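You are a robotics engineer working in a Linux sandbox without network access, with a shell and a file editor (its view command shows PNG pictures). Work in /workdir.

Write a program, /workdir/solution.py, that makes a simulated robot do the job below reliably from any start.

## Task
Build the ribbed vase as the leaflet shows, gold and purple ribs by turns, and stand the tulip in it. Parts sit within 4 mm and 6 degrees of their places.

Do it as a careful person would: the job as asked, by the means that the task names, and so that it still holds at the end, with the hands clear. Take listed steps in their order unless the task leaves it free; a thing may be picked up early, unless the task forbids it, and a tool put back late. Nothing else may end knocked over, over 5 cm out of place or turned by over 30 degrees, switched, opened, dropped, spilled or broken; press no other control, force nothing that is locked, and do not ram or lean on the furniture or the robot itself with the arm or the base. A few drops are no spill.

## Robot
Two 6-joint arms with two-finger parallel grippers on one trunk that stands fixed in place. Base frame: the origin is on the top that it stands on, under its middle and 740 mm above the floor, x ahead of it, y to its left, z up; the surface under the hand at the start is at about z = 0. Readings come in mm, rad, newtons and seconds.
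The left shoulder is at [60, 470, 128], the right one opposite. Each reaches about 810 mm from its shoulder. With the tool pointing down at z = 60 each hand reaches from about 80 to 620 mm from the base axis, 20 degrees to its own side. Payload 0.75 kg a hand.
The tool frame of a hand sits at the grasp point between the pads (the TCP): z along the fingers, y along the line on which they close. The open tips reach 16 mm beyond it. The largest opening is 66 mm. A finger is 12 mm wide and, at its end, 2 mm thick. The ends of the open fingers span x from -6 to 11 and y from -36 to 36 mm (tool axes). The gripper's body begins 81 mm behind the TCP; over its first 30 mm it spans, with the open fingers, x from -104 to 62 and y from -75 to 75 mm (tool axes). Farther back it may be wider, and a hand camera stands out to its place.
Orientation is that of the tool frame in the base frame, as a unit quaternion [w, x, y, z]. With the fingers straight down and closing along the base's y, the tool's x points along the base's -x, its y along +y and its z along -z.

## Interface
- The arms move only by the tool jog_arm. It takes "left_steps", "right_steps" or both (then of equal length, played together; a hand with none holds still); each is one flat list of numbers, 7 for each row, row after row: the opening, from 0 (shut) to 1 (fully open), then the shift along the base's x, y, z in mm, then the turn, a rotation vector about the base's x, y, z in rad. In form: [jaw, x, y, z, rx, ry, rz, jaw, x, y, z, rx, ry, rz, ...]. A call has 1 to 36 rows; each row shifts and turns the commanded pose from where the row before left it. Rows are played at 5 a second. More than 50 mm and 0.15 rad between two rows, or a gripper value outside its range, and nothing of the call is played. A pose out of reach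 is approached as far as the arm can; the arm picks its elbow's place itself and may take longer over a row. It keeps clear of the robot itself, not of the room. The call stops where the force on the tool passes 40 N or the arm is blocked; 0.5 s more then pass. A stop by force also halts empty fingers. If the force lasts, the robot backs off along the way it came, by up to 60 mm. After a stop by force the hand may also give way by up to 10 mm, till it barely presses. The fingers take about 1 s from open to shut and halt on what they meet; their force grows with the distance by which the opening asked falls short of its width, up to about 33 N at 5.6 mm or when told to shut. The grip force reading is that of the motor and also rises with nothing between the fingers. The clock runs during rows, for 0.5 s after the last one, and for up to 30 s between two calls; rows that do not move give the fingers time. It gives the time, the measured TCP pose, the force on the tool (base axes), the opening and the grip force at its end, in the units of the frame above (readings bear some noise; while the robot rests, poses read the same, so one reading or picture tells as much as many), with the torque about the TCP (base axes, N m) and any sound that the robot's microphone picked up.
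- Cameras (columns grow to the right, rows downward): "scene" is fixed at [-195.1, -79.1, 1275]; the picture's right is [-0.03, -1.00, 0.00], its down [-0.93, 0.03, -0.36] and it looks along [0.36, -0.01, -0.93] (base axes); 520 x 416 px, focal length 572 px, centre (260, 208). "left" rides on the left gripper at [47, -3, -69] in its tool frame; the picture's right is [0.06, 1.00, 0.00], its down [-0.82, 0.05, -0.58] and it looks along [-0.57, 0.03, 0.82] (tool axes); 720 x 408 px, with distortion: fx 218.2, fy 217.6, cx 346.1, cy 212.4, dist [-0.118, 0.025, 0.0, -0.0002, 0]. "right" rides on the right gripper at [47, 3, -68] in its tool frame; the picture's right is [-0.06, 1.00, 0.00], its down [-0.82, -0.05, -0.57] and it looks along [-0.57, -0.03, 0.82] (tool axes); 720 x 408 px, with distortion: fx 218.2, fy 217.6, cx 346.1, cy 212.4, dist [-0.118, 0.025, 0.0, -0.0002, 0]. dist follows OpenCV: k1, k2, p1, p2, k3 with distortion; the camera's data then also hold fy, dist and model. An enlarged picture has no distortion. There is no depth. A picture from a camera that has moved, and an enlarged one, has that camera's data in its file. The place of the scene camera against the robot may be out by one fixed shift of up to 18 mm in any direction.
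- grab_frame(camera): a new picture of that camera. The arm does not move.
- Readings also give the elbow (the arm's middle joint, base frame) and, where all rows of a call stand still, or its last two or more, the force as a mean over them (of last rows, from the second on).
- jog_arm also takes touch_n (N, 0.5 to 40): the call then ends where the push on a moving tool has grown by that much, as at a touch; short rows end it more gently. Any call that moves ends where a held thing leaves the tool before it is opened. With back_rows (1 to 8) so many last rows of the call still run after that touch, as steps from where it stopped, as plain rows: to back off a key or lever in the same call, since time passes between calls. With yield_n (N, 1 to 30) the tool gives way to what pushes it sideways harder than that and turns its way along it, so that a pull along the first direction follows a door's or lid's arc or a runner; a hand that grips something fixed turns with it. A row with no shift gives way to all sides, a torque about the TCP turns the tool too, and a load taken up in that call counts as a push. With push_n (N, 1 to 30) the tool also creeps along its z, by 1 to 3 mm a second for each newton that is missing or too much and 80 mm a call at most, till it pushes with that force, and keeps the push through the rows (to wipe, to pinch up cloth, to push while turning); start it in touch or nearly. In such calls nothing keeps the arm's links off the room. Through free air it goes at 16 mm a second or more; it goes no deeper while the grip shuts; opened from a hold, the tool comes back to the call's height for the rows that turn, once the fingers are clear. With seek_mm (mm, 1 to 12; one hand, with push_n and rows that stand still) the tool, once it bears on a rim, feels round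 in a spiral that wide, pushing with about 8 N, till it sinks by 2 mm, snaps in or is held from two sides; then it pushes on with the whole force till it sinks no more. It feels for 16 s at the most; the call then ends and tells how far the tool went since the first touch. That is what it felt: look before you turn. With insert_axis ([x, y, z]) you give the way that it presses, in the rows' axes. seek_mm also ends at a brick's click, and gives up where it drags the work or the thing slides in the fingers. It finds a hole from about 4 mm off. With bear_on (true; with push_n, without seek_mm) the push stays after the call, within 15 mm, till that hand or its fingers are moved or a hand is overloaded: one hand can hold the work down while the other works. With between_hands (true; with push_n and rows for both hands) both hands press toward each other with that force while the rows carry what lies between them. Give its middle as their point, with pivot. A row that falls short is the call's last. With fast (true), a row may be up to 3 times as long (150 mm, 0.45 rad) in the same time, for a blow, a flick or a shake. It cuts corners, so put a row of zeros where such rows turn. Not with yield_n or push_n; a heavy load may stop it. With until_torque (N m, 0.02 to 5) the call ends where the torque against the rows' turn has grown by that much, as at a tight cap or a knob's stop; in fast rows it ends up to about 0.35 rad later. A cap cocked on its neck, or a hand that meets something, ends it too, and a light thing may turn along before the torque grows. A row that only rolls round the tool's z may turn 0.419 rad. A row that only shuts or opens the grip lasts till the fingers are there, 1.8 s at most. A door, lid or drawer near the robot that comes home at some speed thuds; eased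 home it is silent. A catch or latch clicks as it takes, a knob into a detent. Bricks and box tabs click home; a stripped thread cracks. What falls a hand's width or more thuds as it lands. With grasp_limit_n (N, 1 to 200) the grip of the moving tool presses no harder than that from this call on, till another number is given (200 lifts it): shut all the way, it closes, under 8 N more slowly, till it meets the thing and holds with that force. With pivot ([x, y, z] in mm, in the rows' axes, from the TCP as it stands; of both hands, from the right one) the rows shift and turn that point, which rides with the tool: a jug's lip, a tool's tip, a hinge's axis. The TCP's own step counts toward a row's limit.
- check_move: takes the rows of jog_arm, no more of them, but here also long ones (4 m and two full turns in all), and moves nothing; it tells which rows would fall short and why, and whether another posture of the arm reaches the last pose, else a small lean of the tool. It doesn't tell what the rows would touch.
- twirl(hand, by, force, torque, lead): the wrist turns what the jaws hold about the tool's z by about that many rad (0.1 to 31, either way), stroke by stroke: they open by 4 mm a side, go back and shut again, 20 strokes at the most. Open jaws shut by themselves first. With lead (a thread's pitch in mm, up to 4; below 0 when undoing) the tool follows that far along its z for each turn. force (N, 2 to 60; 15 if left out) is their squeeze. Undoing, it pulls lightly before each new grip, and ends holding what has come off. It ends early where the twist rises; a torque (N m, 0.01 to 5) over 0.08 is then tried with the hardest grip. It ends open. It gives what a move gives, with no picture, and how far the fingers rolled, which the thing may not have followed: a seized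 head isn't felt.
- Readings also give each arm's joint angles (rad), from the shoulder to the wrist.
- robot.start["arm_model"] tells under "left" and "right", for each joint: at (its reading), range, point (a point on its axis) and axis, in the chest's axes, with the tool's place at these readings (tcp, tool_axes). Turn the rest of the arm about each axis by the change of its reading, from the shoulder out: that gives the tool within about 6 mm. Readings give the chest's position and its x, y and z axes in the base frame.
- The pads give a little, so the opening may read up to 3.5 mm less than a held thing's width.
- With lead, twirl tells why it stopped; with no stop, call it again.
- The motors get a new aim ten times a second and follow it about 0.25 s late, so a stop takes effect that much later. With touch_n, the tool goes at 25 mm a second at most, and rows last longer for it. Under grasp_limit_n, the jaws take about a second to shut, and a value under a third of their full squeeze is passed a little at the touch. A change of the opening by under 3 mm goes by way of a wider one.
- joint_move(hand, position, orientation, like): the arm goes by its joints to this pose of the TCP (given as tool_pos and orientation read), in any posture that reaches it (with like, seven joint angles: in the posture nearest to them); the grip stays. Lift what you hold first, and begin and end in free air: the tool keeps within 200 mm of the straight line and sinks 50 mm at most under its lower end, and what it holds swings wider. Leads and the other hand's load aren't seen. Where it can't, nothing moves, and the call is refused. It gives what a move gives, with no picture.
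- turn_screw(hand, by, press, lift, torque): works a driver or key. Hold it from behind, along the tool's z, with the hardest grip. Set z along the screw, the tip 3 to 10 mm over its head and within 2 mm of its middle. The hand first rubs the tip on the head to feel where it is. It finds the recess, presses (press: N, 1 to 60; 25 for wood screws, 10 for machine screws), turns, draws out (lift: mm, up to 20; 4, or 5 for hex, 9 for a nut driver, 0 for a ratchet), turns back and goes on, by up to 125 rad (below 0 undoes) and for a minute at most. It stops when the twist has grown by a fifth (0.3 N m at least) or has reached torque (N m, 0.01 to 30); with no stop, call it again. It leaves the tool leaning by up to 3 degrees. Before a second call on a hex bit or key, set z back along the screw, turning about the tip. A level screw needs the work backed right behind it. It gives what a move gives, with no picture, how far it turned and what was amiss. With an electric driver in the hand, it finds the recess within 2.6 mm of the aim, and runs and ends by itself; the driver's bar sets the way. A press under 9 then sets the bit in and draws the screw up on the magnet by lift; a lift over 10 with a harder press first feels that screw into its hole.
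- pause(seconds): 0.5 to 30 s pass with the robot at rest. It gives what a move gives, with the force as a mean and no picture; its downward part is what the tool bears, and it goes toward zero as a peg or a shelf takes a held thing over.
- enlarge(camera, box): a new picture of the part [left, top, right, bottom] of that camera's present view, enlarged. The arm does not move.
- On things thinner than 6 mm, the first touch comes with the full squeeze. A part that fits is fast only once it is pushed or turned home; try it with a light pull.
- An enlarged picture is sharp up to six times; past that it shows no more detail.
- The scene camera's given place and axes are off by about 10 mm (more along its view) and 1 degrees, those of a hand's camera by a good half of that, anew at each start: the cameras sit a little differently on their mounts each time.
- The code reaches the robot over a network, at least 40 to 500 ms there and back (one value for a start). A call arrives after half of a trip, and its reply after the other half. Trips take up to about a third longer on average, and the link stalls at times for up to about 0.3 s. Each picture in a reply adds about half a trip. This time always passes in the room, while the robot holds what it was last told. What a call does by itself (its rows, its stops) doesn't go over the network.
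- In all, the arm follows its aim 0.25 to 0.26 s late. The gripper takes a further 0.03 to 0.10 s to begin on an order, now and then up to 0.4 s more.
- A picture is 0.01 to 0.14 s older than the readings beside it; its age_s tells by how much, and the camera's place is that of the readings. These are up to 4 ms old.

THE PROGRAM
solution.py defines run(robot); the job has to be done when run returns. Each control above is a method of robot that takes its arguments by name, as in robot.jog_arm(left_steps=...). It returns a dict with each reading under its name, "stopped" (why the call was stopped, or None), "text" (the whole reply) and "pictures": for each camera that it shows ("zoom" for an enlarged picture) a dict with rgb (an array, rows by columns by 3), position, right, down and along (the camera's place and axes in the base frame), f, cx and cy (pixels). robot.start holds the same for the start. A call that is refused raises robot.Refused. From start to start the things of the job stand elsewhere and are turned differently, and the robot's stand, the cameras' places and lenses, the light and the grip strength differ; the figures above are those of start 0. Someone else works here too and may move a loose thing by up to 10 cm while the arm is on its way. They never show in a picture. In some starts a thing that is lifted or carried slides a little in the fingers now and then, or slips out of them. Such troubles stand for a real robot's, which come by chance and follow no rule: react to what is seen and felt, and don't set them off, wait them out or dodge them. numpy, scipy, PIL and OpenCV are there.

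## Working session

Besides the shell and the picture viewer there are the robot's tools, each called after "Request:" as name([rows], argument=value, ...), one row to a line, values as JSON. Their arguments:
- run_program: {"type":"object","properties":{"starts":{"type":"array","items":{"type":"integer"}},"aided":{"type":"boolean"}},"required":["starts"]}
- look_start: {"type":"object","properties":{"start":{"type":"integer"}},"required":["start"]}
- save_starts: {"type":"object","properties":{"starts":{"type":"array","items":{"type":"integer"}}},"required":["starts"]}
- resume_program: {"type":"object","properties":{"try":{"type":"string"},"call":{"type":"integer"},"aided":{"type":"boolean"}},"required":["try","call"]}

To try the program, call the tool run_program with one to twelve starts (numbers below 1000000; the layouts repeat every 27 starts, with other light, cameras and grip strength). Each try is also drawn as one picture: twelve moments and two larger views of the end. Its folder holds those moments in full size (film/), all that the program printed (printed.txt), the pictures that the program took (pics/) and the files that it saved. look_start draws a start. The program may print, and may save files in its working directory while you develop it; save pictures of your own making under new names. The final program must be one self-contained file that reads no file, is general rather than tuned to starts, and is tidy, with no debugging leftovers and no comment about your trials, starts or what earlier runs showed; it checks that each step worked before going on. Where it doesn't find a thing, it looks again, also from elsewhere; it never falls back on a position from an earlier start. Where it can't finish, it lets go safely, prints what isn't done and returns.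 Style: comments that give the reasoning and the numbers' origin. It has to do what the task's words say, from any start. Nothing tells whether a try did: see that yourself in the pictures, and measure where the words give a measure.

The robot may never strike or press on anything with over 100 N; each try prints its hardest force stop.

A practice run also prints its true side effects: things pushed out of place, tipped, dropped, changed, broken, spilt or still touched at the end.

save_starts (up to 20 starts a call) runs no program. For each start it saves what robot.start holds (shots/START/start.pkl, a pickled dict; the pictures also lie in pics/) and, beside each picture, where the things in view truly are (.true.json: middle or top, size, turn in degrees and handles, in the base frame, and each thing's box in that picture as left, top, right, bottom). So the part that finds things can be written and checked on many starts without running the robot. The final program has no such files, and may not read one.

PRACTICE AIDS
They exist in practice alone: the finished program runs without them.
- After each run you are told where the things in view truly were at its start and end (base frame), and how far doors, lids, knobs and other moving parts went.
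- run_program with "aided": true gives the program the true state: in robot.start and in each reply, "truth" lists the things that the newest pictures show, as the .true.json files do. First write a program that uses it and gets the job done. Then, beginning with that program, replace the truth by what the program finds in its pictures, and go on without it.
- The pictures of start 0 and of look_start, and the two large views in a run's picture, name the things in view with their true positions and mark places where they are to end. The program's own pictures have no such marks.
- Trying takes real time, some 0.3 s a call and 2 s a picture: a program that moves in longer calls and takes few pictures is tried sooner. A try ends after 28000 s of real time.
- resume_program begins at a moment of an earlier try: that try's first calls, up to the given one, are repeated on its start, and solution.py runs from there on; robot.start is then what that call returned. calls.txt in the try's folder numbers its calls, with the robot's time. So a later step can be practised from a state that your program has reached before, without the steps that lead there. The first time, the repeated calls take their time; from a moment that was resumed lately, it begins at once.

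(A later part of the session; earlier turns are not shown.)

```bash
cd /workdir; cat src/b_arm.py
```

```text
# -------------------------------------------------------------------- arms

# Two straight edges of an open finger's outline, as the hand camera sees it (tool axes,
# mirrored in y for the other finger): the finger's back, then the far edge of its pad.
FINGER_EDGES = np.array([[[8.2, 37.0, 14.5], [1.6, 63.0, -12.0]],
                         [[-5.1, 34.3, 5.5], [-18.1, 37.9, -30.0]]])
MAX_GAP = 66.0


def finger_edge_points(views, mount):
    """Lines of sight to points on the fingers' edges, each with its edge's two ends."""
    # The fingers are dark in every picture, while what lies behind them is bright in some.
    image = np.log(cv2.GaussianBlur(np.max([v.rgb.max(2) for v in views], 0).astype(np.float32), (0, 0), 0.8) + 10)
    view = views[0]
    ends = np.repeat(np.concatenate([FINGER_EDGES, FINGER_EDGES * [1, -1, 1]]), 12, 0)
    points = ends[:, 0] + np.tile(np.linspace(0, 1, 12), 4)[:, None] * (ends[:, 1] - ends[:, 0])
    outward = unit(np.diff(view.pixels(ends, mount), axis=1)[:, 0])[:, ::-1] * [1, -1]
    outward *= np.repeat([1, -1, -1, 1], 12)[:, None]
    span = np.arange(-12.0, 12.1, 1.0)
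    shifts = np.array(list(itertools.product(span, span, span[::2])))
    uv = view.pixels(points - shifts[:, None], mount)
    contrast = np.minimum(sample(image, uv + 2.5 * outward) - sample(image, uv - 2.5 * outward), 1.0)
    k = np.argmax(contrast.mean(1))
    steps = np.arange(-3.5, 3.6, 0.25)
    rise = np.maximum(np.diff(np.exp(sample(image, uv[k][:, None] + steps[:, None] * outward[:, None])), axis=1), 0) ** 2
    found = uv[k] + (rise @ (steps[1:] - 0.125) / (rise.sum(1) + 1e-9))[:, None] * outward
    good = contrast[k] > 0.35
    return (view.sights(found[good]), ends[good]) if good.mean() > 0.7 else None


class Arm:
    """One arm: its kinematics, the errors of its readings, and its motion.

    "Read" poses are those of the robot's readings, in the base frame. All others are true
    poses in the board's frame."""

    # The error model and how far each part may be out: the base's place and turn on the
    # board, five joints' zero points, their bending under the hand's weight, the camera's seat.
    SPREAD = vec([300, 300, 1.5, 0.1], [0.015, 0.015, 0.05, 0.05, 0.05], [0.002, 0.003, 0.008, 0.008, 0.008],
                 [5, 5, 5], [0.008] * 3)

    # The motors' stiffness in N m per rad, from how the readings of force and pose go together.
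    SERVO = vec(43, 125, 135, 10.4, 37, 30)
    # In rad: half of the dead band that friction gives each joint, and its sag for each unit of _weight.
    BAND = vec(0.004, 0.015, 0.008, 0.005, 0.005, 0.002)
    SAG = vec(0, -0.005, -0.003, 0, 0, 0)

    def __init__(self, link, side):
        self.link, self.side = link, side
        self.sign = 1 if side == "right" else -1
        model = link.state["arm_model"][side]
        points, at = np.array(model["point"]) + link.state["chest position"], model["at"]
        self.shoulder = points[1]
        upper = points[3] - points[1]
        self.lengths = norm(upper), norm(points[5] - points[3]), norm(np.subtract(model["tcp"], model["point"][5]))
        # Joints are counted here by the links' own directions; the upper arm is cranked.
        self.crank = math.atan2(norm(upper[:2]), upper[2]) - at[1]
        self.limits = np.sort([self._joints(r) for r in np.array(model["range"]).T], 0)
        # A nearly straight elbow or wrist makes small moves of the tool into wild ones of the joints.
        self.limits[0, [2, 4]] = 0.3
        self.jaw = 1.0
        self.last_fix = self.teal = None
        self.errors = np.zeros(len(self.SPREAD))
        self.fixes, self.finger_points = [], None
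        self.mounts = [self.read_pose().inv() @ View(link.state["pictures"][side]).read]
        self.read_mount = self.mounts[0]
        # At the start the arm has sunk to about three quarters of its sag.
        self.command = self.joints() + 0.75 * self._sag(self.joints())
        self.bias = np.zeros(6)

    # ---- readings

    def reading(self, name):
        return self.link.state[self.side + "_" + name]

    def read_pose(self):
        w, x, y, z = self.reading("orientation")
        return Pose(self.reading("tool_pos"), Rotation.from_quat([x, y, z, w]).as_matrix())

    def _joints(self, r):
        return vec(self.sign * r[0], r[1] + self.crank, r[3] - self.crank, self.sign * r[4], r[5], self.sign * r[6])

    def joints(self, read=None):
        """The joint angles; the pose is read more finely than they are."""
        coarse = self._joints(self.reading("joint angles"))
        fine = self.inverse(read or self.read_pose())
        return coarse if fine is None or abs(fine - coarse).max() > 0.02 else fine

    def pose(self, q=None):
        """The tool's true pose; near the last fix on the grid, that fix mends what the model missed."""
        q = self.joints() if q is None else q
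        pose = self.true_pose(q)
        if self.last_fix is not None:
            there, mend = self.last_fix
            pose = pose @ Pose().nudged(mend * math.exp(-(self.travel(q, there) / 200) ** 2))
        return pose

    def gap(self):
        return self.reading("finger_gap")

    # ---- kinematics

    def chain(self, q):
        """The tool's read pose, and a point on each joint's axis with that axis."""
        base = turn(EZ * q[0])
        fore = base @ turn(EY * (q[1] + q[2]))
        rolled = fore @ turn(EZ * q[3])
        R = rolled @ turn(EY * q[4]) @ turn(EZ * q[5])
        elbow = self.shoulder + base @ vec(math.sin(q[1]), 0, math.cos(q[1])) * self.lengths[0]
        wrist = elbow + fore[:, 2] * self.lengths[1]
        return (Pose(wrist + R[:, 2] * self.lengths[2], R),
                np.array([self.shoulder, self.shoulder, elbow, wrist, wrist, wrist]),
                np.array([EZ, base[:, 1], base[:, 1], fore[:, 2], rolled[:, 1], R[:, 2]]))

    def inverse(self, read):
        """Joint angles for a read pose, with the elbow up and the wrist bent as at the start; or None."""
        l1, l2, l3 = self.lengths
        w = read.p - l3 * read.R[:, 2] - self.shoulder
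        cos_bend = (w @ w - l1 * l1 - l2 * l2) / (2 * l1 * l2)
        if abs(cos_bend) >= 1:
            return None
        swing, bend = math.atan2(w[1], w[0]), math.acos(cos_bend)
        lean = math.atan2(norm(w[:2]), w[2]) - math.atan2(l2 * math.sin(bend), l1 + l2 * cos_bend)
        M = (turn(EZ * swing) @ turn(EY * (lean + bend))).T @ read.R
        roll, pitch = math.atan2(M[1, 2], M[0, 2]), math.acos(min(max(M[2, 2], -1), 1))
        return np.array([swing, lean, bend, roll, pitch, math.atan2(M[2, 1], -M[2, 0])])

    def _weight(self, q):
        """The pull of the hand's weight on each joint, as a lever in units of 100 mm."""
        tool, points, axes = self.chain(q)
        lever = tool((-15, 0, -110)) - points
        return (axes[:, 1] * lever[:, 0] - axes[:, 0] * lever[:, 1]) / 100

    def joint_errors(self, q, errors):
        return vec(0, errors[4:9] + errors[9:14] * self._weight(q)[1:])

    def base(self, errors=None):
        errors = self.errors if errors is None else errors
        return Pose(errors[:3], turn(EZ * errors[3]))

    def mount(self, errors=None):
        return self.read_mount.nudged((self.errors if errors is None else errors)[14:])

    def true_pose(self, q, errors=None):
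        errors = self.errors if errors is None else errors
        return self.base(errors) @ self.chain(q + self.joint_errors(q, errors))[0]

    def solve(self, pose, margin=0.1):
        """The joint readings at which the tool truly has this pose; None if out of reach."""
        q = self.inverse(self.base().inv() @ pose)
        if q is None:
            return None
        q = q - self.joint_errors(q, self.errors)
        return q if np.all((q > self.limits[0] + margin) & (q < self.limits[1] - margin)) else None

    # ---- calibration

    def learn(self, q, camera, covariance):
        """Refit the error model with one more true pose of the camera."""
        # The model itself holds to about 0.2 mm and 0.03 degrees.
        root = np.linalg.cholesky(np.linalg.inv(covariance + np.diag([0.2 ** 2] * 3 + [0.0005 ** 2] * 3))).T
        if not self.fixes:
            self.errors[:2] += (camera.p - (self.true_pose(q) @ self.mount()).p)[:2]
        self.fixes.append((q, self._weight(q), camera, root))
        self.refit()

    def refit(self):
        for _ in range(3):
            e = self.errors
            H, g = np.diag(self.SPREAD ** -2), -e * self.SPREAD ** -2
            base, mount = self.base(), self.mount()
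            for q, weight, camera, root in self.fixes:
                tool, points, axes = self.chain(q + vec(0, e[4:9] + e[9:14] * weight[1:]))
                tool, points, axes = base @ tool, base(points), axes @ base.R.T
                seen = tool @ mount
                by_joint = np.hstack([np.cross(axes, seen.p - points), axes])[1:].T
                J = root @ np.column_stack([np.eye(6)[:, :3], vec(np.cross(EZ, seen.p - base.p), EZ), by_joint,
                                            by_joint * weight[1:], np.kron(np.eye(2), tool.R)])
                miss = root @ seen.to(camera)
                trust = 1 / math.sqrt(1 + miss @ miss / 12)
                H, g = H + trust * J.T @ J, g + trust * J.T @ miss
            if self.finger_points is not None:
                miss = self._finger_miss(e)
                J = np.stack([(self._finger_miss(e + 1e-4 * d) - miss) / 1e-4 for d in np.eye(len(e))[14:]], 1)
                Jw = J.T / (1 + (miss / 0.4) ** 2)
                H[14:, 14:] += Jw @ J
                g[14:] -= Jw @ miss
            self.errors = e + np.linalg.solve(H, g)

    def _finger_miss(self, errors):
        """How far the finger edges' points lie off the model; a whole edge is good to about 1 px."""
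        sights, ends = self.finger_points
        mount = self.mount(errors)
        normal = unit(np.cross(ends[:, 0] - mount.p, ends[:, 1] - mount.p))
        return (sights @ mount.R.T * normal).sum(1) * 70

    def look(self, box=None, cells=0):
        """Take a picture. Its pose comes from the mat's grid if that shows, else from the model."""
        if box is None:
            view = View(self.link.call("grab_frame", camera=self.side)["pictures"][self.side])
        else:
            view = View(self.link.call("enlarge", camera=self.side, box=box)["pictures"]["zoom"])
        return self.place_view(view, cells)

    def place_view(self, view, cells=0):
        if not self.finger_points and len(self.mounts) < 8:
            self.mounts.append(self.read_pose().inv() @ view.read)
            self.read_mount = self.mounts[0].nudged(np.mean([self.mounts[0].to(m) for m in self.mounts], 0))
        q = self.joints(view.read @ self.read_mount.inv())
        guess = self.true_pose(q) @ self.mount()
        fix = locate_camera(view, guess, cells)
        view.fixed = fix is not None and (cells > 0 or norm(fix[0].p - guess.p) < 7)
        if view.fixed:
            self.learn(q, *fix)
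            # Where the grid says little, as along the line of sight, the model fills in.
            guess, loose = self.true_pose(q) @ self.mount(), np.diag([0.5 ** 2] * 3 + [0.002 ** 2] * 3)
            seen = guess.nudged(loose @ np.linalg.solve(loose + fix[1], guess.to(fix[0])))
            self.last_fix = q, Pose().to(self.true_pose(q).inv() @ seen @ self.mount().inv())
        view.tool, view.teal = self.pose(q), self.teal
        view.pose = view.tool @ self.mount()
        return view

    # ---- motion

    def _sag(self, q):
        """How far the command must lie above the joints to carry the arm's weight."""
        return self.SAG * self._weight(q)

    def anchor(self):
        """Find the command again after a stop has changed it: the motors' torques tell the lag."""
        q = self.joints()
        _, points, axes = self.chain(q)
        lever = (points[3] - points) / 1000
        torques = -(axes * (self.reading("torque") + np.cross(lever, self.reading("wrist_force")))).sum(1)
        self.command = q + self._sag(q) + torques / self.SERVO
        self.bias = np.zeros(6)

    def rows_along(self, path):
        """A row for each set of joint angles, led by what each joint's friction takes.

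        The last rows let the arm come to rest and then take the lead off, or it would creep on."""
        q, commands = self.joints(), []
        for ahead in path:
            # A joint with little way to go is led by less than it needs to slide. It creeps
            # then, which is slow, but hardly feels the noise of the motors' aims.
            way = (ahead - q) * min(len(path), 4)
            lead = self.BAND * (0.65 * np.tanh(way / 0.0015) + 0.3 * np.tanh(way / 0.008))
            commands.append(ahead + self._sag(ahead) + self.bias + lead)
            q = ahead
        commands += [commands[-1]] * 3 + [commands[-1] - lead]
        poses = [self.chain(c)[0] for c in [self.command] + commands]
        self.command = commands[-1]
        return [vec(self.jaw, a.to(b)) for a, b in zip(poses, poses[1:])]

    def follow(self, path, free=True):
        return self.link.follow({self: path}, free)

    def set_jaw(self, gap, **options):
        self.jaw = float(np.clip(gap / MAX_GAP, 0, 1))
        self.link.call("jog_arm", **{self.side + "_steps": [self.jaw, 0, 0, 0, 0, 0, 0] * 2}, **options)

    def sweep(self, corners, speed=32.0):
        """Joint angles, row by row, through these corners; slow at the end, still at each corner."""
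        q, path = self.joints(), []
        for corner in corners:
            count = math.ceil(max(self.travel(q, corner) / speed, abs(corner - q)[1:].sum() / 0.2, 1))
            probe = [self.chain(q + t * (corner - q))[0] for t in np.linspace(0, 1, count + 1)]
            count = math.ceil(count * max(1, *(norm(a.to(b)[3:]) / 0.1 for a, b in zip(probe, probe[1:]))))
            steps = np.cumsum(vec(0.4, np.ones(count), 0.5, 0.2))
            path += [q + t * (corner - q) for t in steps / steps[-1]]
            q = corner
        return path

    @staticmethod
    def travel(q0, q1):
        """About how far the hand moves between two postures, from each joint's lever in mm."""
        return np.linalg.norm((q1 - q0) * vec(520, 480, 400, 260, 260, 110), axis=-1)

    def toward(self, q, goal, point=np.zeros(3)):
        """Joint angles near q for a tool pose, of which this point (tool axes) matters most."""
        for _ in range(4):
            tool, points, axes = self.chain(q + self.joint_errors(q, self.errors))
            base, here = self.base(), self.pose(q)
            J = np.hstack([np.cross(axes, tool(point) - points) @ base.R.T, 60 * axes @ base.R.T]).T
            miss = vec(goal(point) - here(point), 60 * here.to(goal)[3:])
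            q = q + np.linalg.solve(J.T @ J + 10 * np.eye(6), J.T @ miss)
        return q

    def glide(self, goal, speed=10.0, free=True):
        """Take the tool straight to a pose near by; speed is in mm a row."""
        q, here = self.joints(), self.pose()
        step = here.to(goal)
        count = max(1, math.ceil(max(norm(step[:3]), 200 * norm(step[3:])) / speed))
        shares = np.cumsum(vec(np.ones(count), [0.4] * (speed > 4 and count > 1)))
        path = []
        for share in shares / shares[-1]:
            q = self.toward(q, here.nudged(share * step))
            path.append(q)
        return self.follow(path, free)

    def settle(self, goal, point=np.zeros(3), within=0.5, tries=5):
        """Bring a point of the tool to its place in that pose; gives what is still missing."""
        for _ in range(tries):
            if norm((goal(point) - self.pose()(point)) * [1, 1, 0.4]) < within:
                break
            self.glide(goal, 4)
        return goal(point) - self.pose()(point)


class Link:
    """The robot, with its newest readings."""

    def __init__(self, robot):
        self.robot = robot
        self.state = dict(robot.start)

    def call(self, name, **arguments):
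        try:
            reply = getattr(self.robot, name)(**arguments)
        except self.robot.Refused as refusal:
            raise Trouble(f"{name} was refused: {refusal}") from refusal
        self.state.update(reply)
        return reply

    def follow(self, paths, free=True):
        """Move arms along their joint paths together; gives why they were cut short, or None.

        `free` says that they touch nothing, so that what they miss tells of their friction."""
        rows = {arm: arm.rows_along(path) for arm, path in paths.items()}
        count = max(map(len, rows.values()))
        rows = {arm: r + [vec(arm.jaw, np.zeros(6))] * (count - len(r)) for arm, r in rows.items()}
        # Long moves are split so that the last call has the rows that matter.
        for end in range(count % 36 or 36, count + 1, 36):
            reply = self.call("jog_arm", **{arm.side + "_steps": np.ravel(r[max(end - 36, 0):end]).tolist()
                                            for arm, r in rows.items()})
            stopped = reply["stopped"] or ("out of reach" if "out of reach" in reply["text"] else None)
            if stopped:
                for arm in paths:
                    arm.anchor()
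                return stopped
        if free:
            for arm, path in paths.items():
                arm.bias += 0.45 * np.clip(path[-1] - arm.joints(), -0.01, 0.01)
        return None
```

```bash
cd /workdir; cat src/c_world.py src/d_see.py
```

```text
# ------------------------------------------------------------------ shapes

FAR = 40.0  # Gaps wider than this are all alike to the planner.


class Shape:
    """A solid made of convex pieces, each given by its corners."""

    def __init__(self, *pieces):
        self.pieces, planes, points = [], [], []
        for piece in pieces:
            hull = ConvexHull(piece)
            self.pieces.append(hull.points[hull.vertices])
            planes.append(np.unique(np.round(hull.equations, 4), axis=0))
            creased = abs(hull.equations[hull.neighbors, :3] - hull.equations[:, None, :3]).max(2) > 0.01
            for face, k in zip(*np.nonzero(creased & (hull.neighbors > np.arange(len(creased))[:, None]))):
                a, b = hull.points[np.delete(hull.simplices[face], k)]
                points.append(np.linspace(a, b, int(norm(b - a) / 9) + 2))
        self.planes, self.starts = np.vstack(planes), np.cumsum([0] + [len(p) for p in planes[:-1]])
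        self.corners, self.points = np.vstack(self.pieces), np.unique(np.round(np.vstack(points), 1), axis=0)
        self.low, self.high = self.corners.min(0), self.corners.max(0)
        self.centre, self.radius = (self.low + self.high) / 2, norm(self.high - self.low) / 2

    def distance(self, points):
        """The least distance of these points from the solid; below zero inside it."""
        points = points[np.all((points > self.low - FAR) & (points < self.high + FAR), 1)]
        heights = points @ self.planes[:, :3].T + self.planes[:, 3]
        return np.maximum.reduceat(heights, self.starts, 1).min(initial=FAR)

    def covers(self, eye, points, grown=0.0, reach=1.0):
        """Which lines from the eye meet the solid within `reach` times the way to their points."""
        rate = (points - eye) @ self.planes[:, :3].T
        at = (grown - self.planes @ vec(eye, 1)) / np.where(abs(rate) < 1e-9, 1e-9, rate)
        enter = np.maximum.reduceat(np.where(rate <= -1e-9, at, 0), self.starts, 1)
        leave = np.minimum.reduceat(np.where(rate > -1e-9, at, reach), self.starts, 1)
        # A piece round the eye is the camera's own housing.
        return np.any((enter > 0) & (enter < np.minimum(leave, reach)), 1)


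def box(xs, ys, zs):
    return np.array(list(itertools.product(xs, ys, zs)), float)


def plate(outline, half):
    return np.array([(x, y, z) for x, z in outline for y in (-half, half)], float)


def lathe(profile, sides=16, facets=None):
    """Corners of a turned piece, set a little out so that its mean radius is the given one."""
    grow = 1 + (math.pi / sides) ** 2 / 3
    return np.array([grow * r * heading(360 * k / sides) + z * EZ for r, z in profile for k in facets or range(sides)])


@functools.cache
def hand_shape(gap):
    """Fingers, rail, camera, drive block and motor in tool axes, as the other hand's camera measures them."""
    sections = (((-1, 9), (0, 2), 15.5), ((-8, 12), (0, 8), 0), ((-17, 17), (2.5, 20), -20),
                ((-25, 25), (4, 26), -35), ((-28, 28), (6, 27), -50), ((-24, 24), (7, 27), -80))
    finger = np.vstack([box(xs, ys, [z]) for xs, ys, z in sections]) + EY * gap / 2
    return Shape(finger, finger * [1, -1, 1], box((-25, 19), (-75, 75), (-98, -80)),
                 box((19, 64), (-20, 20), (-100, -66)), box((-110, -25), (-25, 25), (-138, -93)),
                 box((-40, 25), (-28, 28), (-215, -98)))


FOREARM = Shape(box((-35, 35), (-35, 35), (-300, 15)))


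class Thing:
    def __init__(self, shape, pose=Pose()):
        self.shape, self.pose = shape, pose

    def middle(self):
        return self.pose(self.shape.centre)

    def gap_to(self, others):
        """The clearance from the nearest of these: own edges against their faces, their corners against own."""
        least = FAR
        for other in others:
            seen = other.pose.inv() @ self.pose
            centre = seen(self.shape.centre)
            if norm(centre - np.clip(centre, other.shape.low, other.shape.high)) < self.shape.radius + least:
                least = min(least, other.shape.distance(seen(self.shape.points)),
                            self.shape.distance(seen.inv()(other.shape.corners)))
        return least


def hidden(eye, points, things, grown=1.5):
    covered = np.zeros(len(points), bool)
    for thing in things:
        back = thing.pose.inv()
        covered |= thing.shape.covers(back(eye), back(points), grown)
    return covered


# --------------------------------------------------------------- the parts

# `tool` is the tool's pose in the part's frame; the gaps are those to come in with, of the part
# itself and to let go with; `cost` ranks the grasps by how surely they put the part in.
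Grasp = namedtuple("Grasp", "tool opening width release cost")

# `face` is what of the shape has the colour; `tip` goes in first; `spins` leave the part looking
# the same; `lying` are the ways it rests on a level surface.
Kind = namedtuple("Kind", "colour shape face tip spins lying grasps")


def pinches(spots, tilts, gaps, backs=((0, 0),), frame=np.eye(3)):
    """Grasps at spots on a part; the fingers close along the frame's y, tilt about it and stop
    short of the spot by a back. Each spot, tilt and back comes with its cost."""
    return [Grasp(Pose(spot, frame @ about(EY, tilt) @ DOWN @ about(EZ, flip)) @ Pose(-back * EZ), *gaps, a + b + c)
            for spot, a in spots for tilt, b in tilts for back, c in backs for flip in (0, 180)]


def make_kinds():
    """The kit's parts, measured in enlarged pictures against the mat's grid; z is up in the vase."""
    one, round_ = [Pose()], [Pose(R=about(EZ, a)) for a in range(0, 360, 15)]

    # A rib's origin is over the middle of its tab, with x toward its belly.
    body = plate([(-22.6, 0), (13.9, 0), (22.1, 12), (28.8, 26), (32, 39), (32.6, 51), (30.9, 63), (26.4, 76),
                  (18.8, 88), (8.4, 99), (-5.6, 112), (-22.6, 112)], 2.5)
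    horn = plate([(-22.6, 111), (-14.2, 111), (-14.2, 123), (-17.8, 131), (-22, 131)], 2.5)
    tab = plate([(-11, 1), (11, 1), (11, -12), (9.5, -15), (-9.5, -15), (-11, -12)], 2.5)
    # Held low and right over the tab, a push on the tab does not turn it in the fingers.
    gaps = 26, 5.5, 17
    grasps = pinches([((x, 0, h), abs(x) / 4 + (h - 60) / 12) for x in (0, 6) for h in (60, 70, 80, 90)],
                     [(t, abs(t) / 25) for t in range(-45, 46, 15)], gaps)
    # Grasps at its ends leave the middle free for the other hand.
    grasps += pinches([((-14, 0, 102), 10)], [(-75, 0), (-55, 0), (-35, 0)], gaps)
    grasps += pinches([((6, 0, 28), 6), ((16, 0, 28), 9)], [(55, 0), (75, 0)], gaps)
    grasps += pinches([((-12, 0, 28), 9)], [(-55, 0), (-75, 0)], gaps)
    # One that lies flat can only be taken across its width, with the fingertips.
    for side in (90, -90):
        grasps += pinches([((5, 0, 48), 16)], [(35, 1), (55, 0), (90, 0), (125, 0)], (66, 55, 66), [(9, 1), (12, 0)], about(EZ, side))
    flat = [Pose((0, 0, 3), about(EX, a)) for a in (90, -90)]
    rib = Kind(None, Shape(body, horn, tab), Shape(body, horn), -15 * EZ, one, flat, grasps)

    # In the vase only 11 mm of the tube stand out over the ribs, so the fingertips take its very end.
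    shape, gaps = Shape(lathe([(12, 0), (12, 158)])), (46, 24, 34)
    grasps = pinches([((0, 0, 150), 0), ((0, 0, 152), 1.5)], [(30, 1), (45, 0), (60, 0), (75, 0.5)], gaps, [(4, 0), (7, 0.5)])
    grasps += pinches([((0, 0, 80), 8)], [(90, 0)], gaps, [(4, 0)])
    tube = Kind("teal", shape, shape, 0 * EZ, round_, [Pose((0, 0, 12), about(EX, 90))], grasps)

    # The fingertips reach 15.5 beyond the TCP and have to stay above the collar's lower face.
    shape = Shape(*(lathe(box((23.5, 29.5), (0, 13), [0])[:, :2], 24, (k, k + 1)) for k in range(24)))
    grasps = pinches([((0, 0, 17.5), 0), ((0, 0, 19.5), 2)], [(0, 0), (20, 1.5)], (66, 59, 66))
    collar = Kind("yellow", shape, shape, 0 * EZ, round_, one, grasps)

    # Where the stem lies flat on the mat, the fingertips can pass its middle by no more than its radius.
    shape = Shape(lathe([(4, 0), (4, 180)], 8), lathe([(5, 178.5), (14, 187), (17, 198), (15, 209), (8, 222)], 12))
    grasps = pinches([((0, 0, h), (164 - h) / 16) for h in (164, 150, 136, 115, 90, 65)], [(70, 0.5), (90, 0)],
                     (26, 8, 22), [(1, 0), (5, 1), (8, 2), (10.5, 4)])
    tulip = Kind("tulip", shape, shape, 0 * EZ, round_, [Pose((0, 0, 4), about(EX, 86.3))], grasps)
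    return rib._replace(colour="gold"), rib._replace(colour="purple"), tube, collar, tulip


GOLD, PURPLE, TUBE, COLLAR, TULIP = make_kinds()

# A place for a part: its pose there, the heights over it at which the part enters something
# narrow, the offset from which it sets out, and the heights from which it may be let go.
Seat = namedtuple("Seat", "name pose entries gate drops", defaults=[(0,)])


class Part(Thing):
    """`seat` is what it now stands in, `origin` what it stood in at first; `doubt` calls for a new look."""

    def __init__(self, name, kind, seat=None):
        super().__init__(kind.shape, seat and seat.pose)
        self.name, self.kind, self.seat, self.origin = name, kind, seat, seat
        self.doubt, self.last_seen = seat is None, np.zeros(3)

    def offset(self, seat):
        """How far its middle lies beside and above its place in a seat, and its lean in degrees."""
        off = seat.pose.inv() @ self.pose
        miss = off(self.shape.centre) - self.shape.centre
        return norm(miss[:2]), miss[2], math.degrees(math.acos(min(off.R[2, 2], 1)))


def rack_seat(y, yaw):
    return Seat(f"rack {y}", Pose((-30, y, 26), about(EZ, yaw)), [15], vec(0, 0, 32))


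RACK_PLACES = (135, 190, 245, -135, -190, -245)
SLOT_RADIUS = 36.2
SLOT_ANGLES = range(30, 360, 60)
HOLDER = Seat("holder", Pose((100, 150, BOARD_Z)), [30], vec(0, 0, 48))
FLOOR = [Thing(Shape(box((-500, 700), (-800, 800), (-20, 0)))), Thing(Shape(box(BOARD_BOX[:2], BOARD_BOX[2:], (0, BOARD_Z))))]
FIXTURES = [Thing(Shape(piece)) for piece in (
    box((-52, -8), (122, 258), (0, 26)), box((-52, -8), (-258, -122), (0, 26)),  # racks
    box((79, 121), (129, 171), (0, 38)), box((82, 118), (-158, -122), (0, 43)))]  # the tube's and the tulip's holders
FIXTURES.append(Thing(Shape(*(box((64, 76), (-15, 15), (0, 22)) @ about(EZ, a) for a in (45, 135, 225, 315)))))
FOOT = Shape(lathe([(FOOT_R, -22), (FOOT_R, 0)], 32))
FOOT_HOLES = Shape(lathe([(12.4, -0.1), (12.4, 0)], 24),
                   *(box((24.95, 47.45), (-2.75, 2.75), (-0.1, 0)) @ about(EZ, a).T for a in SLOT_ANGLES))
# The leaflet leans back by 30 degrees from its lower edge; it is taken to be wider than the board.
LEAFLET = Shape(plate([(0, 0), (195, 0), (155, 268)], 380))
# The camera's pole and the arms' stands, in the base frame.
STANDS = Shape(lathe([(52, 0), (52, 25)]), lathe([(25, 0), (25, 1000)], 8),
               *(lathe([(108, 0), (108, 30), (75, 80)], 8) + (60, y, 0) for y in (470, -470)))


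# ------------------------------------------------------------------- paths

def backed(tool, by):
    return tool @ Pose(-by * EZ)


def limb(arm, q, gap):
    """An arm's hand and forearm at these joint angles."""
    tool, points, axes = arm.chain(q + arm.joint_errors(q, arm.errors))
    fore = Pose(points[3], np.column_stack([np.cross(axes[2], axes[3]), axes[2], axes[3]]))
    return [Thing(hand_shape(round(gap)), arm.base() @ tool), Thing(FOREARM, arm.base() @ fore)]


def route(arm, goal, clearance, margin=14.0):
    """Corners of a short joint path to the goal that keeps its distance from everything; or None.

    Random postures round the direct way are joined up, and only those legs are checked that
    the shortest way through them would use."""
    start, rng = arm.joints(), np.random.default_rng(0)
    nodes, ends = [start, goal], [(q, clearance(q) - 1.5) for q in (start, goal)]

    def spare(q):
        # Next to a tight start or goal, less than the margin has to do.
        return clearance(q) - min(margin, *(gap + 0.15 * arm.travel(q, end) for end, gap in ends))

    @functools.cache
    def is_free(i, j):
        length, done = arm.travel(nodes[i], nodes[j]), 3.0
        while done < length:
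            room = spare(nodes[i] + (nodes[j] - nodes[i]) * done / length)
            if room < 0:
                return False
            done += max(4.0, 0.7 * room)
        return True

    blocked = set()
    for scatter in (0, 0.6, 1.0, 1.5, 0):
        while True:
            cost = arm.travel(np.array(nodes)[:, None], np.array(nodes)) + 30
            for i, j in blocked:
                cost[i, j] = cost[j, i] = 0
            before = dijkstra(cost, indices=1, return_predecessors=True)[1]
            if before[0] < 0:
                break
            way = [0]
            while way[-1] != 1:
                way.append(int(before[way[-1]]))
            bad = next((leg for leg in zip(way, way[1:]) if not is_free(*sorted(leg))), None)
            if bad is None:
                return [nodes[i] for i in way[1:]]
            blocked.add(bad)
        if scatter:
            tools = [arm.true_pose(start + np.clip(rng.uniform(-0.4, 1.4), 0, 1) * (goal - start)).nudged(
                scatter * vec(rng.normal(0, 45, 2), rng.uniform(-20, 130), rng.normal(0, 0.1, 3))) for _ in range(25)]
        else:
            # Mostly it does to back off and rise at both ends, leaning toward the shoulder where reach runs out.
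            tools = [backed(tool, back).shifted(unit(arm.base()(arm.shoulder) - tool.p)[:2] * inward, rise)
                     for tool in (arm.true_pose(q) for q in (start, (start + goal) / 2, goal))
                     for back, rise, inward in ((0, 50, 0), (0, 110, 0), (0, 150, 0), (0, 110, 60), (0, 160, 110),
                                                (30, 20, 0), (30, 140, 0))]
        nodes += [q for q in map(arm.solve, tools) if q is not None and spare(q) > 2]
    return route(arm, goal, clearance, 8.0) if margin > 8 else None


# ------------------------------------------------------------------ seeing

def ramp(value, zero, one):
    return np.clip((value - zero) / (one - zero), 0, 1)


def likeness(view, colour):
    """How much each pixel has a part's colour, from 0 to 1.

    Colours are taken against the mat's in the same camera, which cancels its cast and brightness."""
    g = view.log_colours(0.8) - view.teal
    red, blue, light = g[..., 0] - g[..., 1], g[..., 2] - g[..., 1], g[..., 1]
    if colour == "purple":
        return ramp(red, 0.35, 0.6) * ramp(blue, 0.05, 0.3)
    if colour == "gold":
        return ramp(red, 0.3, 0.5) * ramp(blue, -0.42, -0.68) * ramp(light, 0.6, 0.3)
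    if colour == "yellow":
        return ramp(red, 0.25, 0.42) * ramp(blue, -0.32, -0.58)
    if colour == "teal":
        # The tube is a little greener than the mat; its lit rim is far paler.
        return ramp(red, 0.33, 0.17) * np.maximum(ramp(blue, -0.035, -0.085) * ramp(light, -1.6, -1.1), ramp(light, 0.55, 0.75))
    if colour == "tulip":
        return np.maximum(ramp(red, 0.3, 0.1) * ramp(blue, -0.14, -0.32), ramp(red, 0.75, 1.0) * ramp(blue, -0.3, -0.12))
    if colour == "marble":
        return ramp(red, 0.12, 0.25) * ramp(blue, -0.36, -0.24) * ramp(light, -0.7, -0.3)
    if colour == "paper":
        return ramp(blue, -0.2, -0.06) * ramp(light, 0.2, 0.5)
    return ramp(light, np.percentile(light, 90) - 0.1, np.percentile(light, 90) - 0.5)


def filled(like, size):
    """A likeness without its holes of under `size` pixels across: the ribs are set with bits of mirror."""
    _, labels, stats, _ = cv2.connectedComponentsWithStats((like < 0.4).astype(np.uint8), connectivity=4)
    small = stats[:, 2:4].max(1) < size
    small[0] = False
    return np.maximum(like, ndi.binary_dilation(small[labels]))


def outline(shape, eye, spacing=3.0):
    """Points on a shape's outline as seen from the eye, each with the direction out of it."""
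    ahead = unit(shape.centre - eye)
    across = np.linalg.svd(ahead[None])[2][1:]
    points, outward = [], []
    for piece in shape.pieces:
        flat = (piece - eye) @ across.T / np.maximum((piece - eye) @ ahead, 1)[:, None]
        ring = piece[cv2.convexHull(1000 * flat.astype(np.float32), returnPoints=False)[:, 0]]
        edges = np.roll(ring, -1, 0) - ring
        normals = unit(np.cross(edges, ring - eye))
        normals *= np.sign(((ring - piece.mean(0)) * normals).sum(1))[:, None]
        counts = np.round(np.linalg.norm(np.cross(edges, ahead), axis=1) / spacing + 0.2).astype(int)
        shares = np.hstack([(np.arange(n) + 0.5) / max(n, 1) for n in counts])
        points.append(np.repeat(ring, counts, 0) + np.repeat(edges, counts, 0) * shares[:, None])
        outward.append(np.repeat(normals, counts, 0))
    points, outward = np.vstack(points), np.vstack(outward)
    keep = ~shape.covers(eye, points + 0.8 * outward, reach=9.0)
    return points[keep], outward[keep]


def edges_near(view, like, pose, shape, reach):
    """The visible points of an outline, and for each how far out the picture's edge lies and how clear it is."""
    points, outward = outline(shape, pose.inv()(view.pose.p))
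    points, outward = pose(points), outward @ pose.R.T
    keep = view.shows(view.pixels(points), 5) & ~hidden(view.pose.p, points, view.blockers)
    keep &= (points - view.pose.p) @ view.pose.R[:, 2] > 0.35 * np.linalg.norm(points - view.pose.p, axis=1)
    points, outward = points[keep], outward[keep]
    pixel = norm(pose(shape.centre) - view.pose.p) / view.f[0]
    step = max(0.5 * pixel, reach / 30)
    width = max(2, round(max(1.5, 2 * pixel) / step))
    offsets = step * np.arange(-(n := round(reach / step) + width + 1), n + 1)
    sums = np.cumsum(sample(like, view.pixels(points[:, None] + offsets[:, None] * outward[:, None])), 1) / width
    drop = 2 * sums[:, width:-width] - sums[:, :-2 * width] - sums[:, 2 * width:]
    offsets = offsets[width:-width] + step / 2
    best = np.argmax((drop - 0.25 * (offsets / reach) ** 2)[:, 1:-1], 1) + 1
    left, top, right = (drop[np.arange(len(best)), best + k] for k in (-1, 0, 1))
    shift = np.clip(0.5 * (right - left) / np.maximum(2 * top - left - right, 1e-6), -1, 1)
    miss = offsets[best] + step * shift
    if reach < 3:
        # Blur lets a bright ground eat into a colour; the true edge is where the light itself is half way.
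        steps = np.linspace(-3.5, 3.5, 15) * pixel
        light = sample(view.rgb.astype(np.float32), view.pixels(points[:, None] + (miss[:, None] + steps)[..., None] * outward[:, None])) ** 2.2
        contrast = light[:, :2].mean(1) - (ground := light[:, -2:].mean(1))
        inside = np.clip(np.einsum("nkc,nc->nk", light - ground[:, None], contrast) / ((contrast ** 2).sum(1, keepdims=True) + 1e-9), 0, 1)
        miss = miss + np.clip((inside.mean(1) - 0.5) * 15 * (steps[1] - steps[0]), -2 * pixel, 2 * pixel)
    return points, outward, miss, ramp(top, 0.15, 0.5), pixel


def fit(views, colour, shape, guess, spread, pivot=None):
    """The pose at which a shape's outline lies on the edges of its colour, and the share of it that does.

    `spread` says how far the guess may be out, in mm along and degrees about the axes of the
    `pivot` frame; without one, those of the board at the shape's middle."""
    spread = vec(spread[:3], np.radians(spread[3:]))
    frame = start = pivot or Pose(guess(shape.centre))
    offset, axes = start.inv() @ guess, np.kron(np.eye(2), start.R)
    prior = axes @ np.diag(spread ** -2) @ axes.T
    likes = [likeness(view, colour) for view in views]
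    if colour in ("gold", "purple"):
        likes = [filled(like, 16 * view.f[0] / norm(start.p - view.pose.p)) for view, like in zip(views, likes)]
    wide = min(2 * norm(spread[:3]) + norm(spread[3:]) * shape.radius, 14.0)
    for reach in np.maximum(wide * vec(1, 1, 0.7, 0.5, 0.3, 0.2, 0.1, 0), 2.0):
        found = [edges_near(view, like, frame @ offset, shape, reach) for view, like in zip(views, likes)]
        points, outward, miss, clear = (np.concatenate([f[k] for f in found]) for k in range(4))
        pixel = np.concatenate([np.full(len(f[0]), f[4]) for f in found])
        J = np.hstack([outward, np.cross(points - frame.p, outward)])
        step, drift = np.zeros(6), start.to(frame)
        for width in reach * vec(1, 0.5, 0.25):
            # Neighbouring points share their errors, so each counts as three times less sure than it is.
            Jw = J.T * clear / (9 * (0.06 + 0.1 * pixel ** 2)) / (1 + ((miss - J @ step) / (width + 0.5 * pixel)) ** 2) ** 2
            step = np.linalg.solve(Jw @ J + prior, Jw @ miss - prior @ drift)
        frame = frame.nudged(step)
    agree = (clear > 0.5) & (abs(miss - J @ step) < 0.8 + pixel)
    return frame @ offset, agree.sum() / max(len(agree), 40)


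def lying_guesses(view, kind):
    """Poses on the table at which the part's shadow from above best matches its colour, best first."""
    cell, span = 2.0, np.arange(-260.0, 261.0, 2.0)
    ground = np.stack(np.meshgrid(span, span, indexing="ij"), -1)
    ground = np.concatenate([ground + view.pose.p[:2], np.full_like(ground[..., :1], 14.0)], -1)
    uv = view.pixels(ground)
    like = sample(likeness(view, kind.colour), uv) * view.shows(uv)
    like[unit(ground - view.pose.p) @ view.pose.R[:, 2] < 0.4] = 0
    rows, cols = np.nonzero(like > 0.1)
    known = hidden(view.pose.p, ground[rows, cols], view.blockers, 2.0)
    like[rows[known], cols[known]] = 0
    half, guesses = int(kind.shape.radius / cell) + 6, []
    for lying, yaw in itertools.product(kind.lying, [0] if kind is COLLAR else range(0, 360, 6)):
        pose = Pose(R=about(EZ, yaw)) @ lying
        pose = pose.shifted(-pose(kind.shape.centre)[:2], 0)
        mask = np.zeros((2 * half + 1, 2 * half + 1), np.float32)
        for piece in kind.face.pieces:
            cv2.fillConvexPoly(mask, cv2.convexHull(np.round(pose(piece)[:, 1::-1] / cell + half).astype(np.int32)), 1)
        rim = cv2.dilate(mask, np.ones((9, 9))) - cv2.dilate(mask, np.ones((3, 3)))
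        score = cv2.filter2D(like.astype(np.float32), -1, mask / mask.sum() - rim / rim.sum(), borderType=cv2.BORDER_CONSTANT)
        spot = ground[np.unravel_index(np.argmax(score), score.shape)]
        on_mat = BOARD_BOX[0] < spot[0] < BOARD_BOX[1] and BOARD_BOX[2] < spot[1] < BOARD_BOX[3]
        guesses.append((score.max(), pose.shifted(spot[:2], BOARD_Z if on_mat else 2)))
    return [pose for score, pose in sorted(guesses, key=lambda g: -g[0])[:3] if score > 0.25]


def leaflet_pose(views):
    """Where the leaflet's lower edge runs: the line beyond the mat at which wood turns to paper."""
    xs, ys, slopes = np.arange(160.0, 260.0), np.arange(-100.0, 81.0, 6.0), np.radians(np.arange(-4.0, 4.1))
    ground = np.stack(np.broadcast_arrays(xs[:, None] - slopes[:, None, None] * ys, ys, 0.0), -1)
    paper = np.zeros(ground.shape[:2])
    for view in views:
        uv = view.pixels(ground)
        ahead = unit(ground - view.pose.p) @ view.pose.R[:, 2] > 0.4
        paper += (sample(likeness(view, "paper"), uv) * (view.shows(uv) & ahead).all(1, keepdims=True)).mean(2)
    rise = paper[:, 6:] - paper[:, :-6]
    k, i = np.unravel_index(np.argmax(rise), rise.shape)
    # Unseen, it is taken to stand as near as it can: at the mat's edge.
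    return Pose((xs[i + 3], 0, 0), turn(EZ * slopes[k])) if rise.max() > 0.5 else Pose((BOARD_BOX[1], 0, 0))
```

View /workdir/runs/020_start1/film.png

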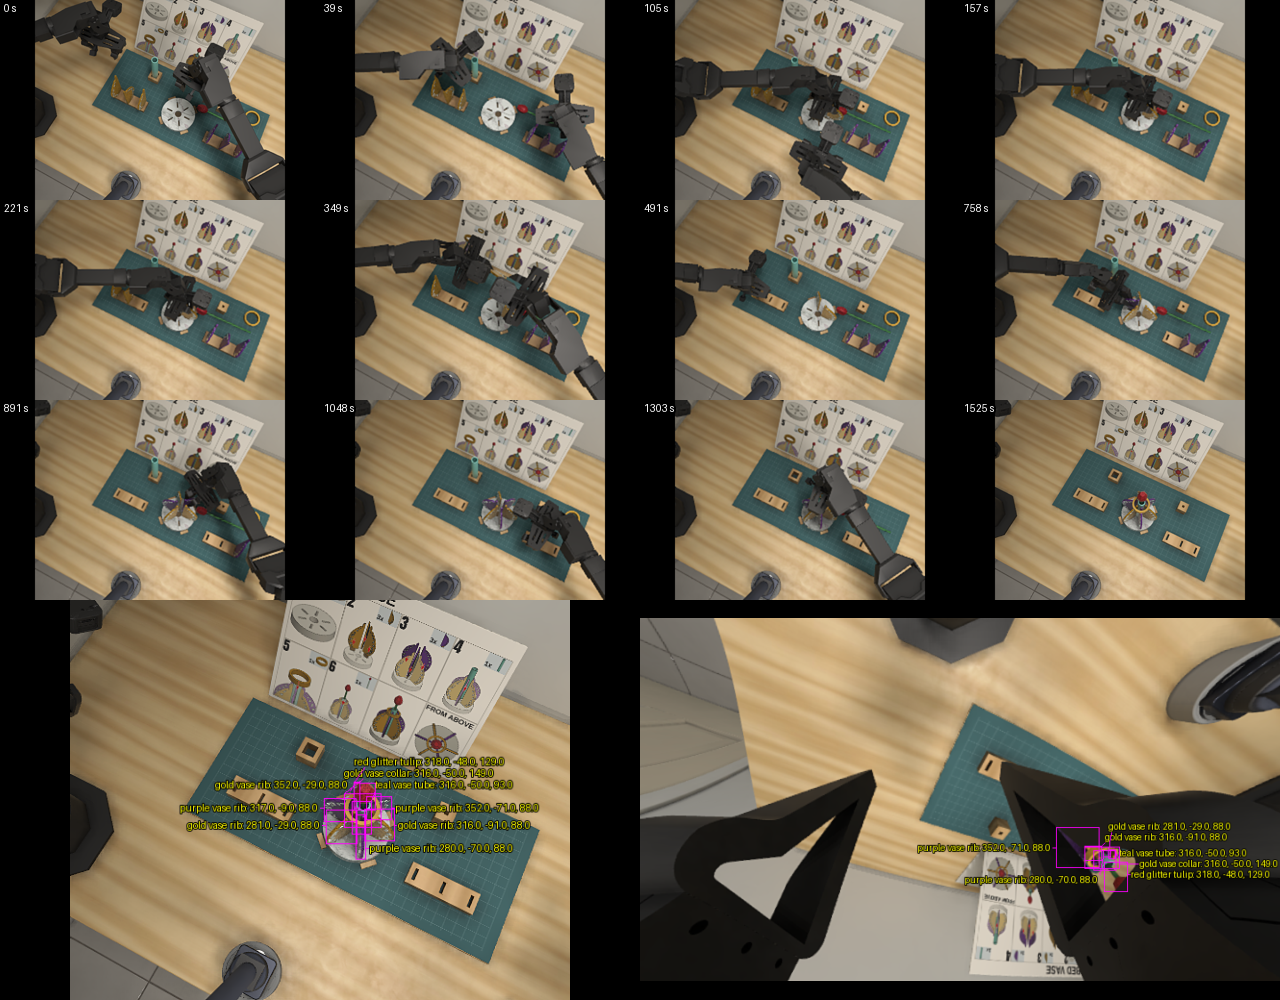

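```bash
cd /workdir; cat dev/calls.py; cat dev/spy.py; cat dev/tail.py; cat dev/build.sh
```

```text
# usage: calls.py run side from to [thing]
import sys,pickle,glob,numpy as np
np.set_printoptions(precision=1,suppress=True,linewidth=220)
L=pickle.load(open(sorted(glob.glob(f'/workdir/runs/{sys.argv[1]}*/log.pkl'))[-1],'rb')); h=sys.argv[2]
for i in range(int(sys.argv[3]),min(int(sys.argv[4])+1,len(L))):
    n,k,r=L[i]; st=k.get(h+'_steps')
    s=f"{i} {r.get('time_s',0):.0f} {n[:4]}"
    if st: a=np.array(st).reshape(-1,7); s+=f" n{len(a)} d{a[:,1:4].sum(0)}"
    if h+'_tool_pos' in r and n=='jog_arm': s+=f" p{np.array(r[h+'_tool_pos'])} F{np.array(r[h+'_wrist_force'])} g{r[h+'_finger_gap']}"
    if r.get('stopped'): s+=' STOP '+r['stopped']
    for key in r:
        if 'sound' in key or 'heard' in key: s+=f' {key}={r[key]}'
    for t in r.get('truth') or []:
        if any(w in t['name'] for w in sys.argv[5:]) and (t['centre'][2]>86 or 'rib' not in t['name'] or t['tilt']>2): s+=f" | {t['name'][:6]} {np.array(t['centre'],int)} {t['yaw']:.0f} {t['tilt']}"
    print(s)


# ======================= development only: truth against estimate
_log = open('spy.txt', 'w')
_print = print
def print(*a, **k):
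    _print(*a, **k)
    if 'file' not in k: _print(*a, file=_log, flush=True)
def _truth(job, name):
    ts = [t for t in job._seen.values()] if False else job.link.state.get("truth") or []
    if isinstance(ts, dict): ts = ts.get("things", [])
    return [t for t in ts if name in t["name"]]
def _cmp(job, part, pose):
    base = job.arms[1].base()
    F = np.round(-base.p / 5) * 5 * [1, 1, 0]; F[0] = round((F[0] - 15) / 50) * 50 + 15; F[1] = round(F[1] / 50) * 50
    c = pose(part.shape.centre)
    for t in _truth(job, "board"):
        if abs(t["centre"][0] - 25 - F[0]) < 6: F = vec(t["centre"][0] - 25, t["centre"][1], 0)
    key = {"gold": "gold vase rib", "purple": "purple vase rib", "teal": "tube", "yellow": "collar", "tulip": "tulip"}[part.kind.colour]
    ts = _truth(job, key)
    if not ts: return f"est {c} (no truth)"
    t = min(ts, key=lambda t: norm(vec(t["centre"]) - F - c))
    tilt = math.degrees(math.acos(min(1, pose.R[2, 2]))); yaw = math.degrees(math.atan2(pose.R[1, 0], pose.R[0, 0]))
    return f"est {c} err {c - vec(t['centre']) + F} tilt {tilt:.0f}/{t['tilt']} yaw {yaw:.0f}/{t['yaw']:.0f}"
def _wrap(name, after):
    f = getattr(Job, name)
    def g(job, *a, **k):
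        before = (job.held, job.grip)
        if name == 'lower': job._mark = len(job.link.robot.log)
        r = f(job, *a, **k)
        text = after(job, r, before, *a)
        if text: print(f"[{job.link.state['time_s']:.0f} #{len(job.link.robot.log) - 1}] {name} {text}", file=_log, flush=True)
        return r
    setattr(Job, name, g)
_shares = []
_fit = fit
def fit(*a, **k):
    r = _fit(*a, **k); _shares.append(round(float(r[1]), 2)); return r
def _sh():
    s = _shares[-4:]; _shares.clear(); return s
_wrap("survey", lambda j, r, b: f"fixes {[len(a.fixes) for a in j.arms]} leaflet {j.furniture[-1].pose.p} " + " | ".join(_cmp(j, p, p.pose) if p.pose else "none" for p in j.parts[-2:]) + str(_sh()))
_wrap("measure_foot", lambda j, r, b: f"{j.foot.pose.p[:2]} {np.degrees(rotvec(j.foot.pose.R))[2]:.1f} {_sh()} true {[(t['centre'][:2], t['yaw']) for t in _truth(j, 'foot') + _truth(j, 'board')]}")
_wrap("measure", lambda j, r, b, p: f"{p.name} {r} {_cmp(j, p, p.pose)} {_sh()}" + (f" off {vec(p.offset(p.seat))}" if p.seat else ""))
_wrap("choose", lambda j, r, b, p, s: f"{p.name} {r.hold.arm.side}>{r.seat.name} score {r.score:.0f} at {r.hold.grasp.tool.p} z {r.hold.grasp.tool.R[:, 2]} drop {r.drop}")
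_wrap("take", lambda j, r, b, p, h: f"gap {h.arm.gap()} {_sh()} slip {h.tool.to(j.grip.inv()) * vec(1, 1, 1, 57, 57, 57)}")
_wrap("measure_grip", lambda j, r, b, s: f"{_cmp(j, j.held, j.held.pose)} tip moved {j.grip(j.held.kind.tip) - b[1](j.held.kind.tip)} turned {np.degrees(b[1].to(j.grip)[3:])} {_sh()}")
_wrap("lower", lambda j, r, b, plan, o: f"{r} {_cmp(j, j.held, j.holder.pose() @ j.grip)} calls {len(j.link.robot.log) - j._mark}")

# checkpoints, so that resume_program can go on from the start of any part
import pickle as _pk, sys as _sys, types as _types, os as _os
_mod = _types.ModuleType("sol"); _sys.modules["sol"] = _mod
for _c in (Pose, View, Arm, Link, Shape, Thing, Part, Seat, Job, Hold, Grasp):
    _c.__module__ = "sol"; setattr(_mod, _c.__name__, _c)
_named = {k: v for k, v in globals().items() if isinstance(v, (Shape, Kind))}
_named.update({k + ".shape": v.shape for k, v in list(_named.items()) if isinstance(v, Kind)})
class _P(_pk.Pickler):
    def persistent_id(s, o):
        if isinstance(o, Link): return "link"
        return next((k for k, v in _named.items() if v is o), None) if isinstance(o, (Shape, Kind)) else None
_put = Job.put
def _saving_put(job, part, *a):
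    n = len(job.link.robot.log) - 1; job.failures.clear()
    _P(open(f"job{n}.pkl", "wb")).dump((job.__dict__, {k: v for k, v in job.link.state.items() if k != "pictures"}))
    print(f"== {part.name} from call {n}", file=_log, flush=True)
    return _put(job, part, *a)
Job.put = _saving_put
if _os.path.exists("/workdir/dev/resume.txt"):
    _init, _survey = Job.__init__, Job.survey
    def _resumed(job, robot):
        link = Link(robot)
        class U(_pk.Unpickler):
            def persistent_load(s, k): return link if k == "link" else _named[k]
        d, state = U(open(open("/workdir/dev/resume.txt").read().strip(), "rb")).load()
        link.state = {**state, **link.state}; job.__dict__.update(d)
    Job.__init__, Job.survey = _resumed, lambda job: None


# ======================= development only
import pickle as _pickle
np.set_printoptions(precision=1, suppress=True, linewidth=200)
class _Rec:
    def __init__(s, robot):
        s._r = robot; s.start = robot.start; s.Refused = robot.Refused; s.log = []; s.add('start', {}, robot.start)
    def add(s, n, k, r):
        s.log.append((n, k, {**r, 'pictures': {c: {a: b for a, b in p.items() if a != 'rgb'} for c, p in r['pictures'].items()}}))
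    def __getattr__(s, name):
        def f(**k):
            r = getattr(s._r, name)(**k); s.add(name, k, r); return r
        return f
_run = run
def run(robot):
    if type(robot).__name__ == 'Replay': return _run(robot)
    rec = _Rec(robot)
    try: _run(rec)
    finally: _pickle.dump(rec.log, open('log.pkl', 'wb'))
#!/bin/bash
# usage: dev/build.sh [extra files...]   (always appends the logging tail)
cd /workdir; cat src/[a-e]_*.py "$@" dev/tail.py > solution.py; python3 -m py_compile solution.py && wc -l solution.py
```

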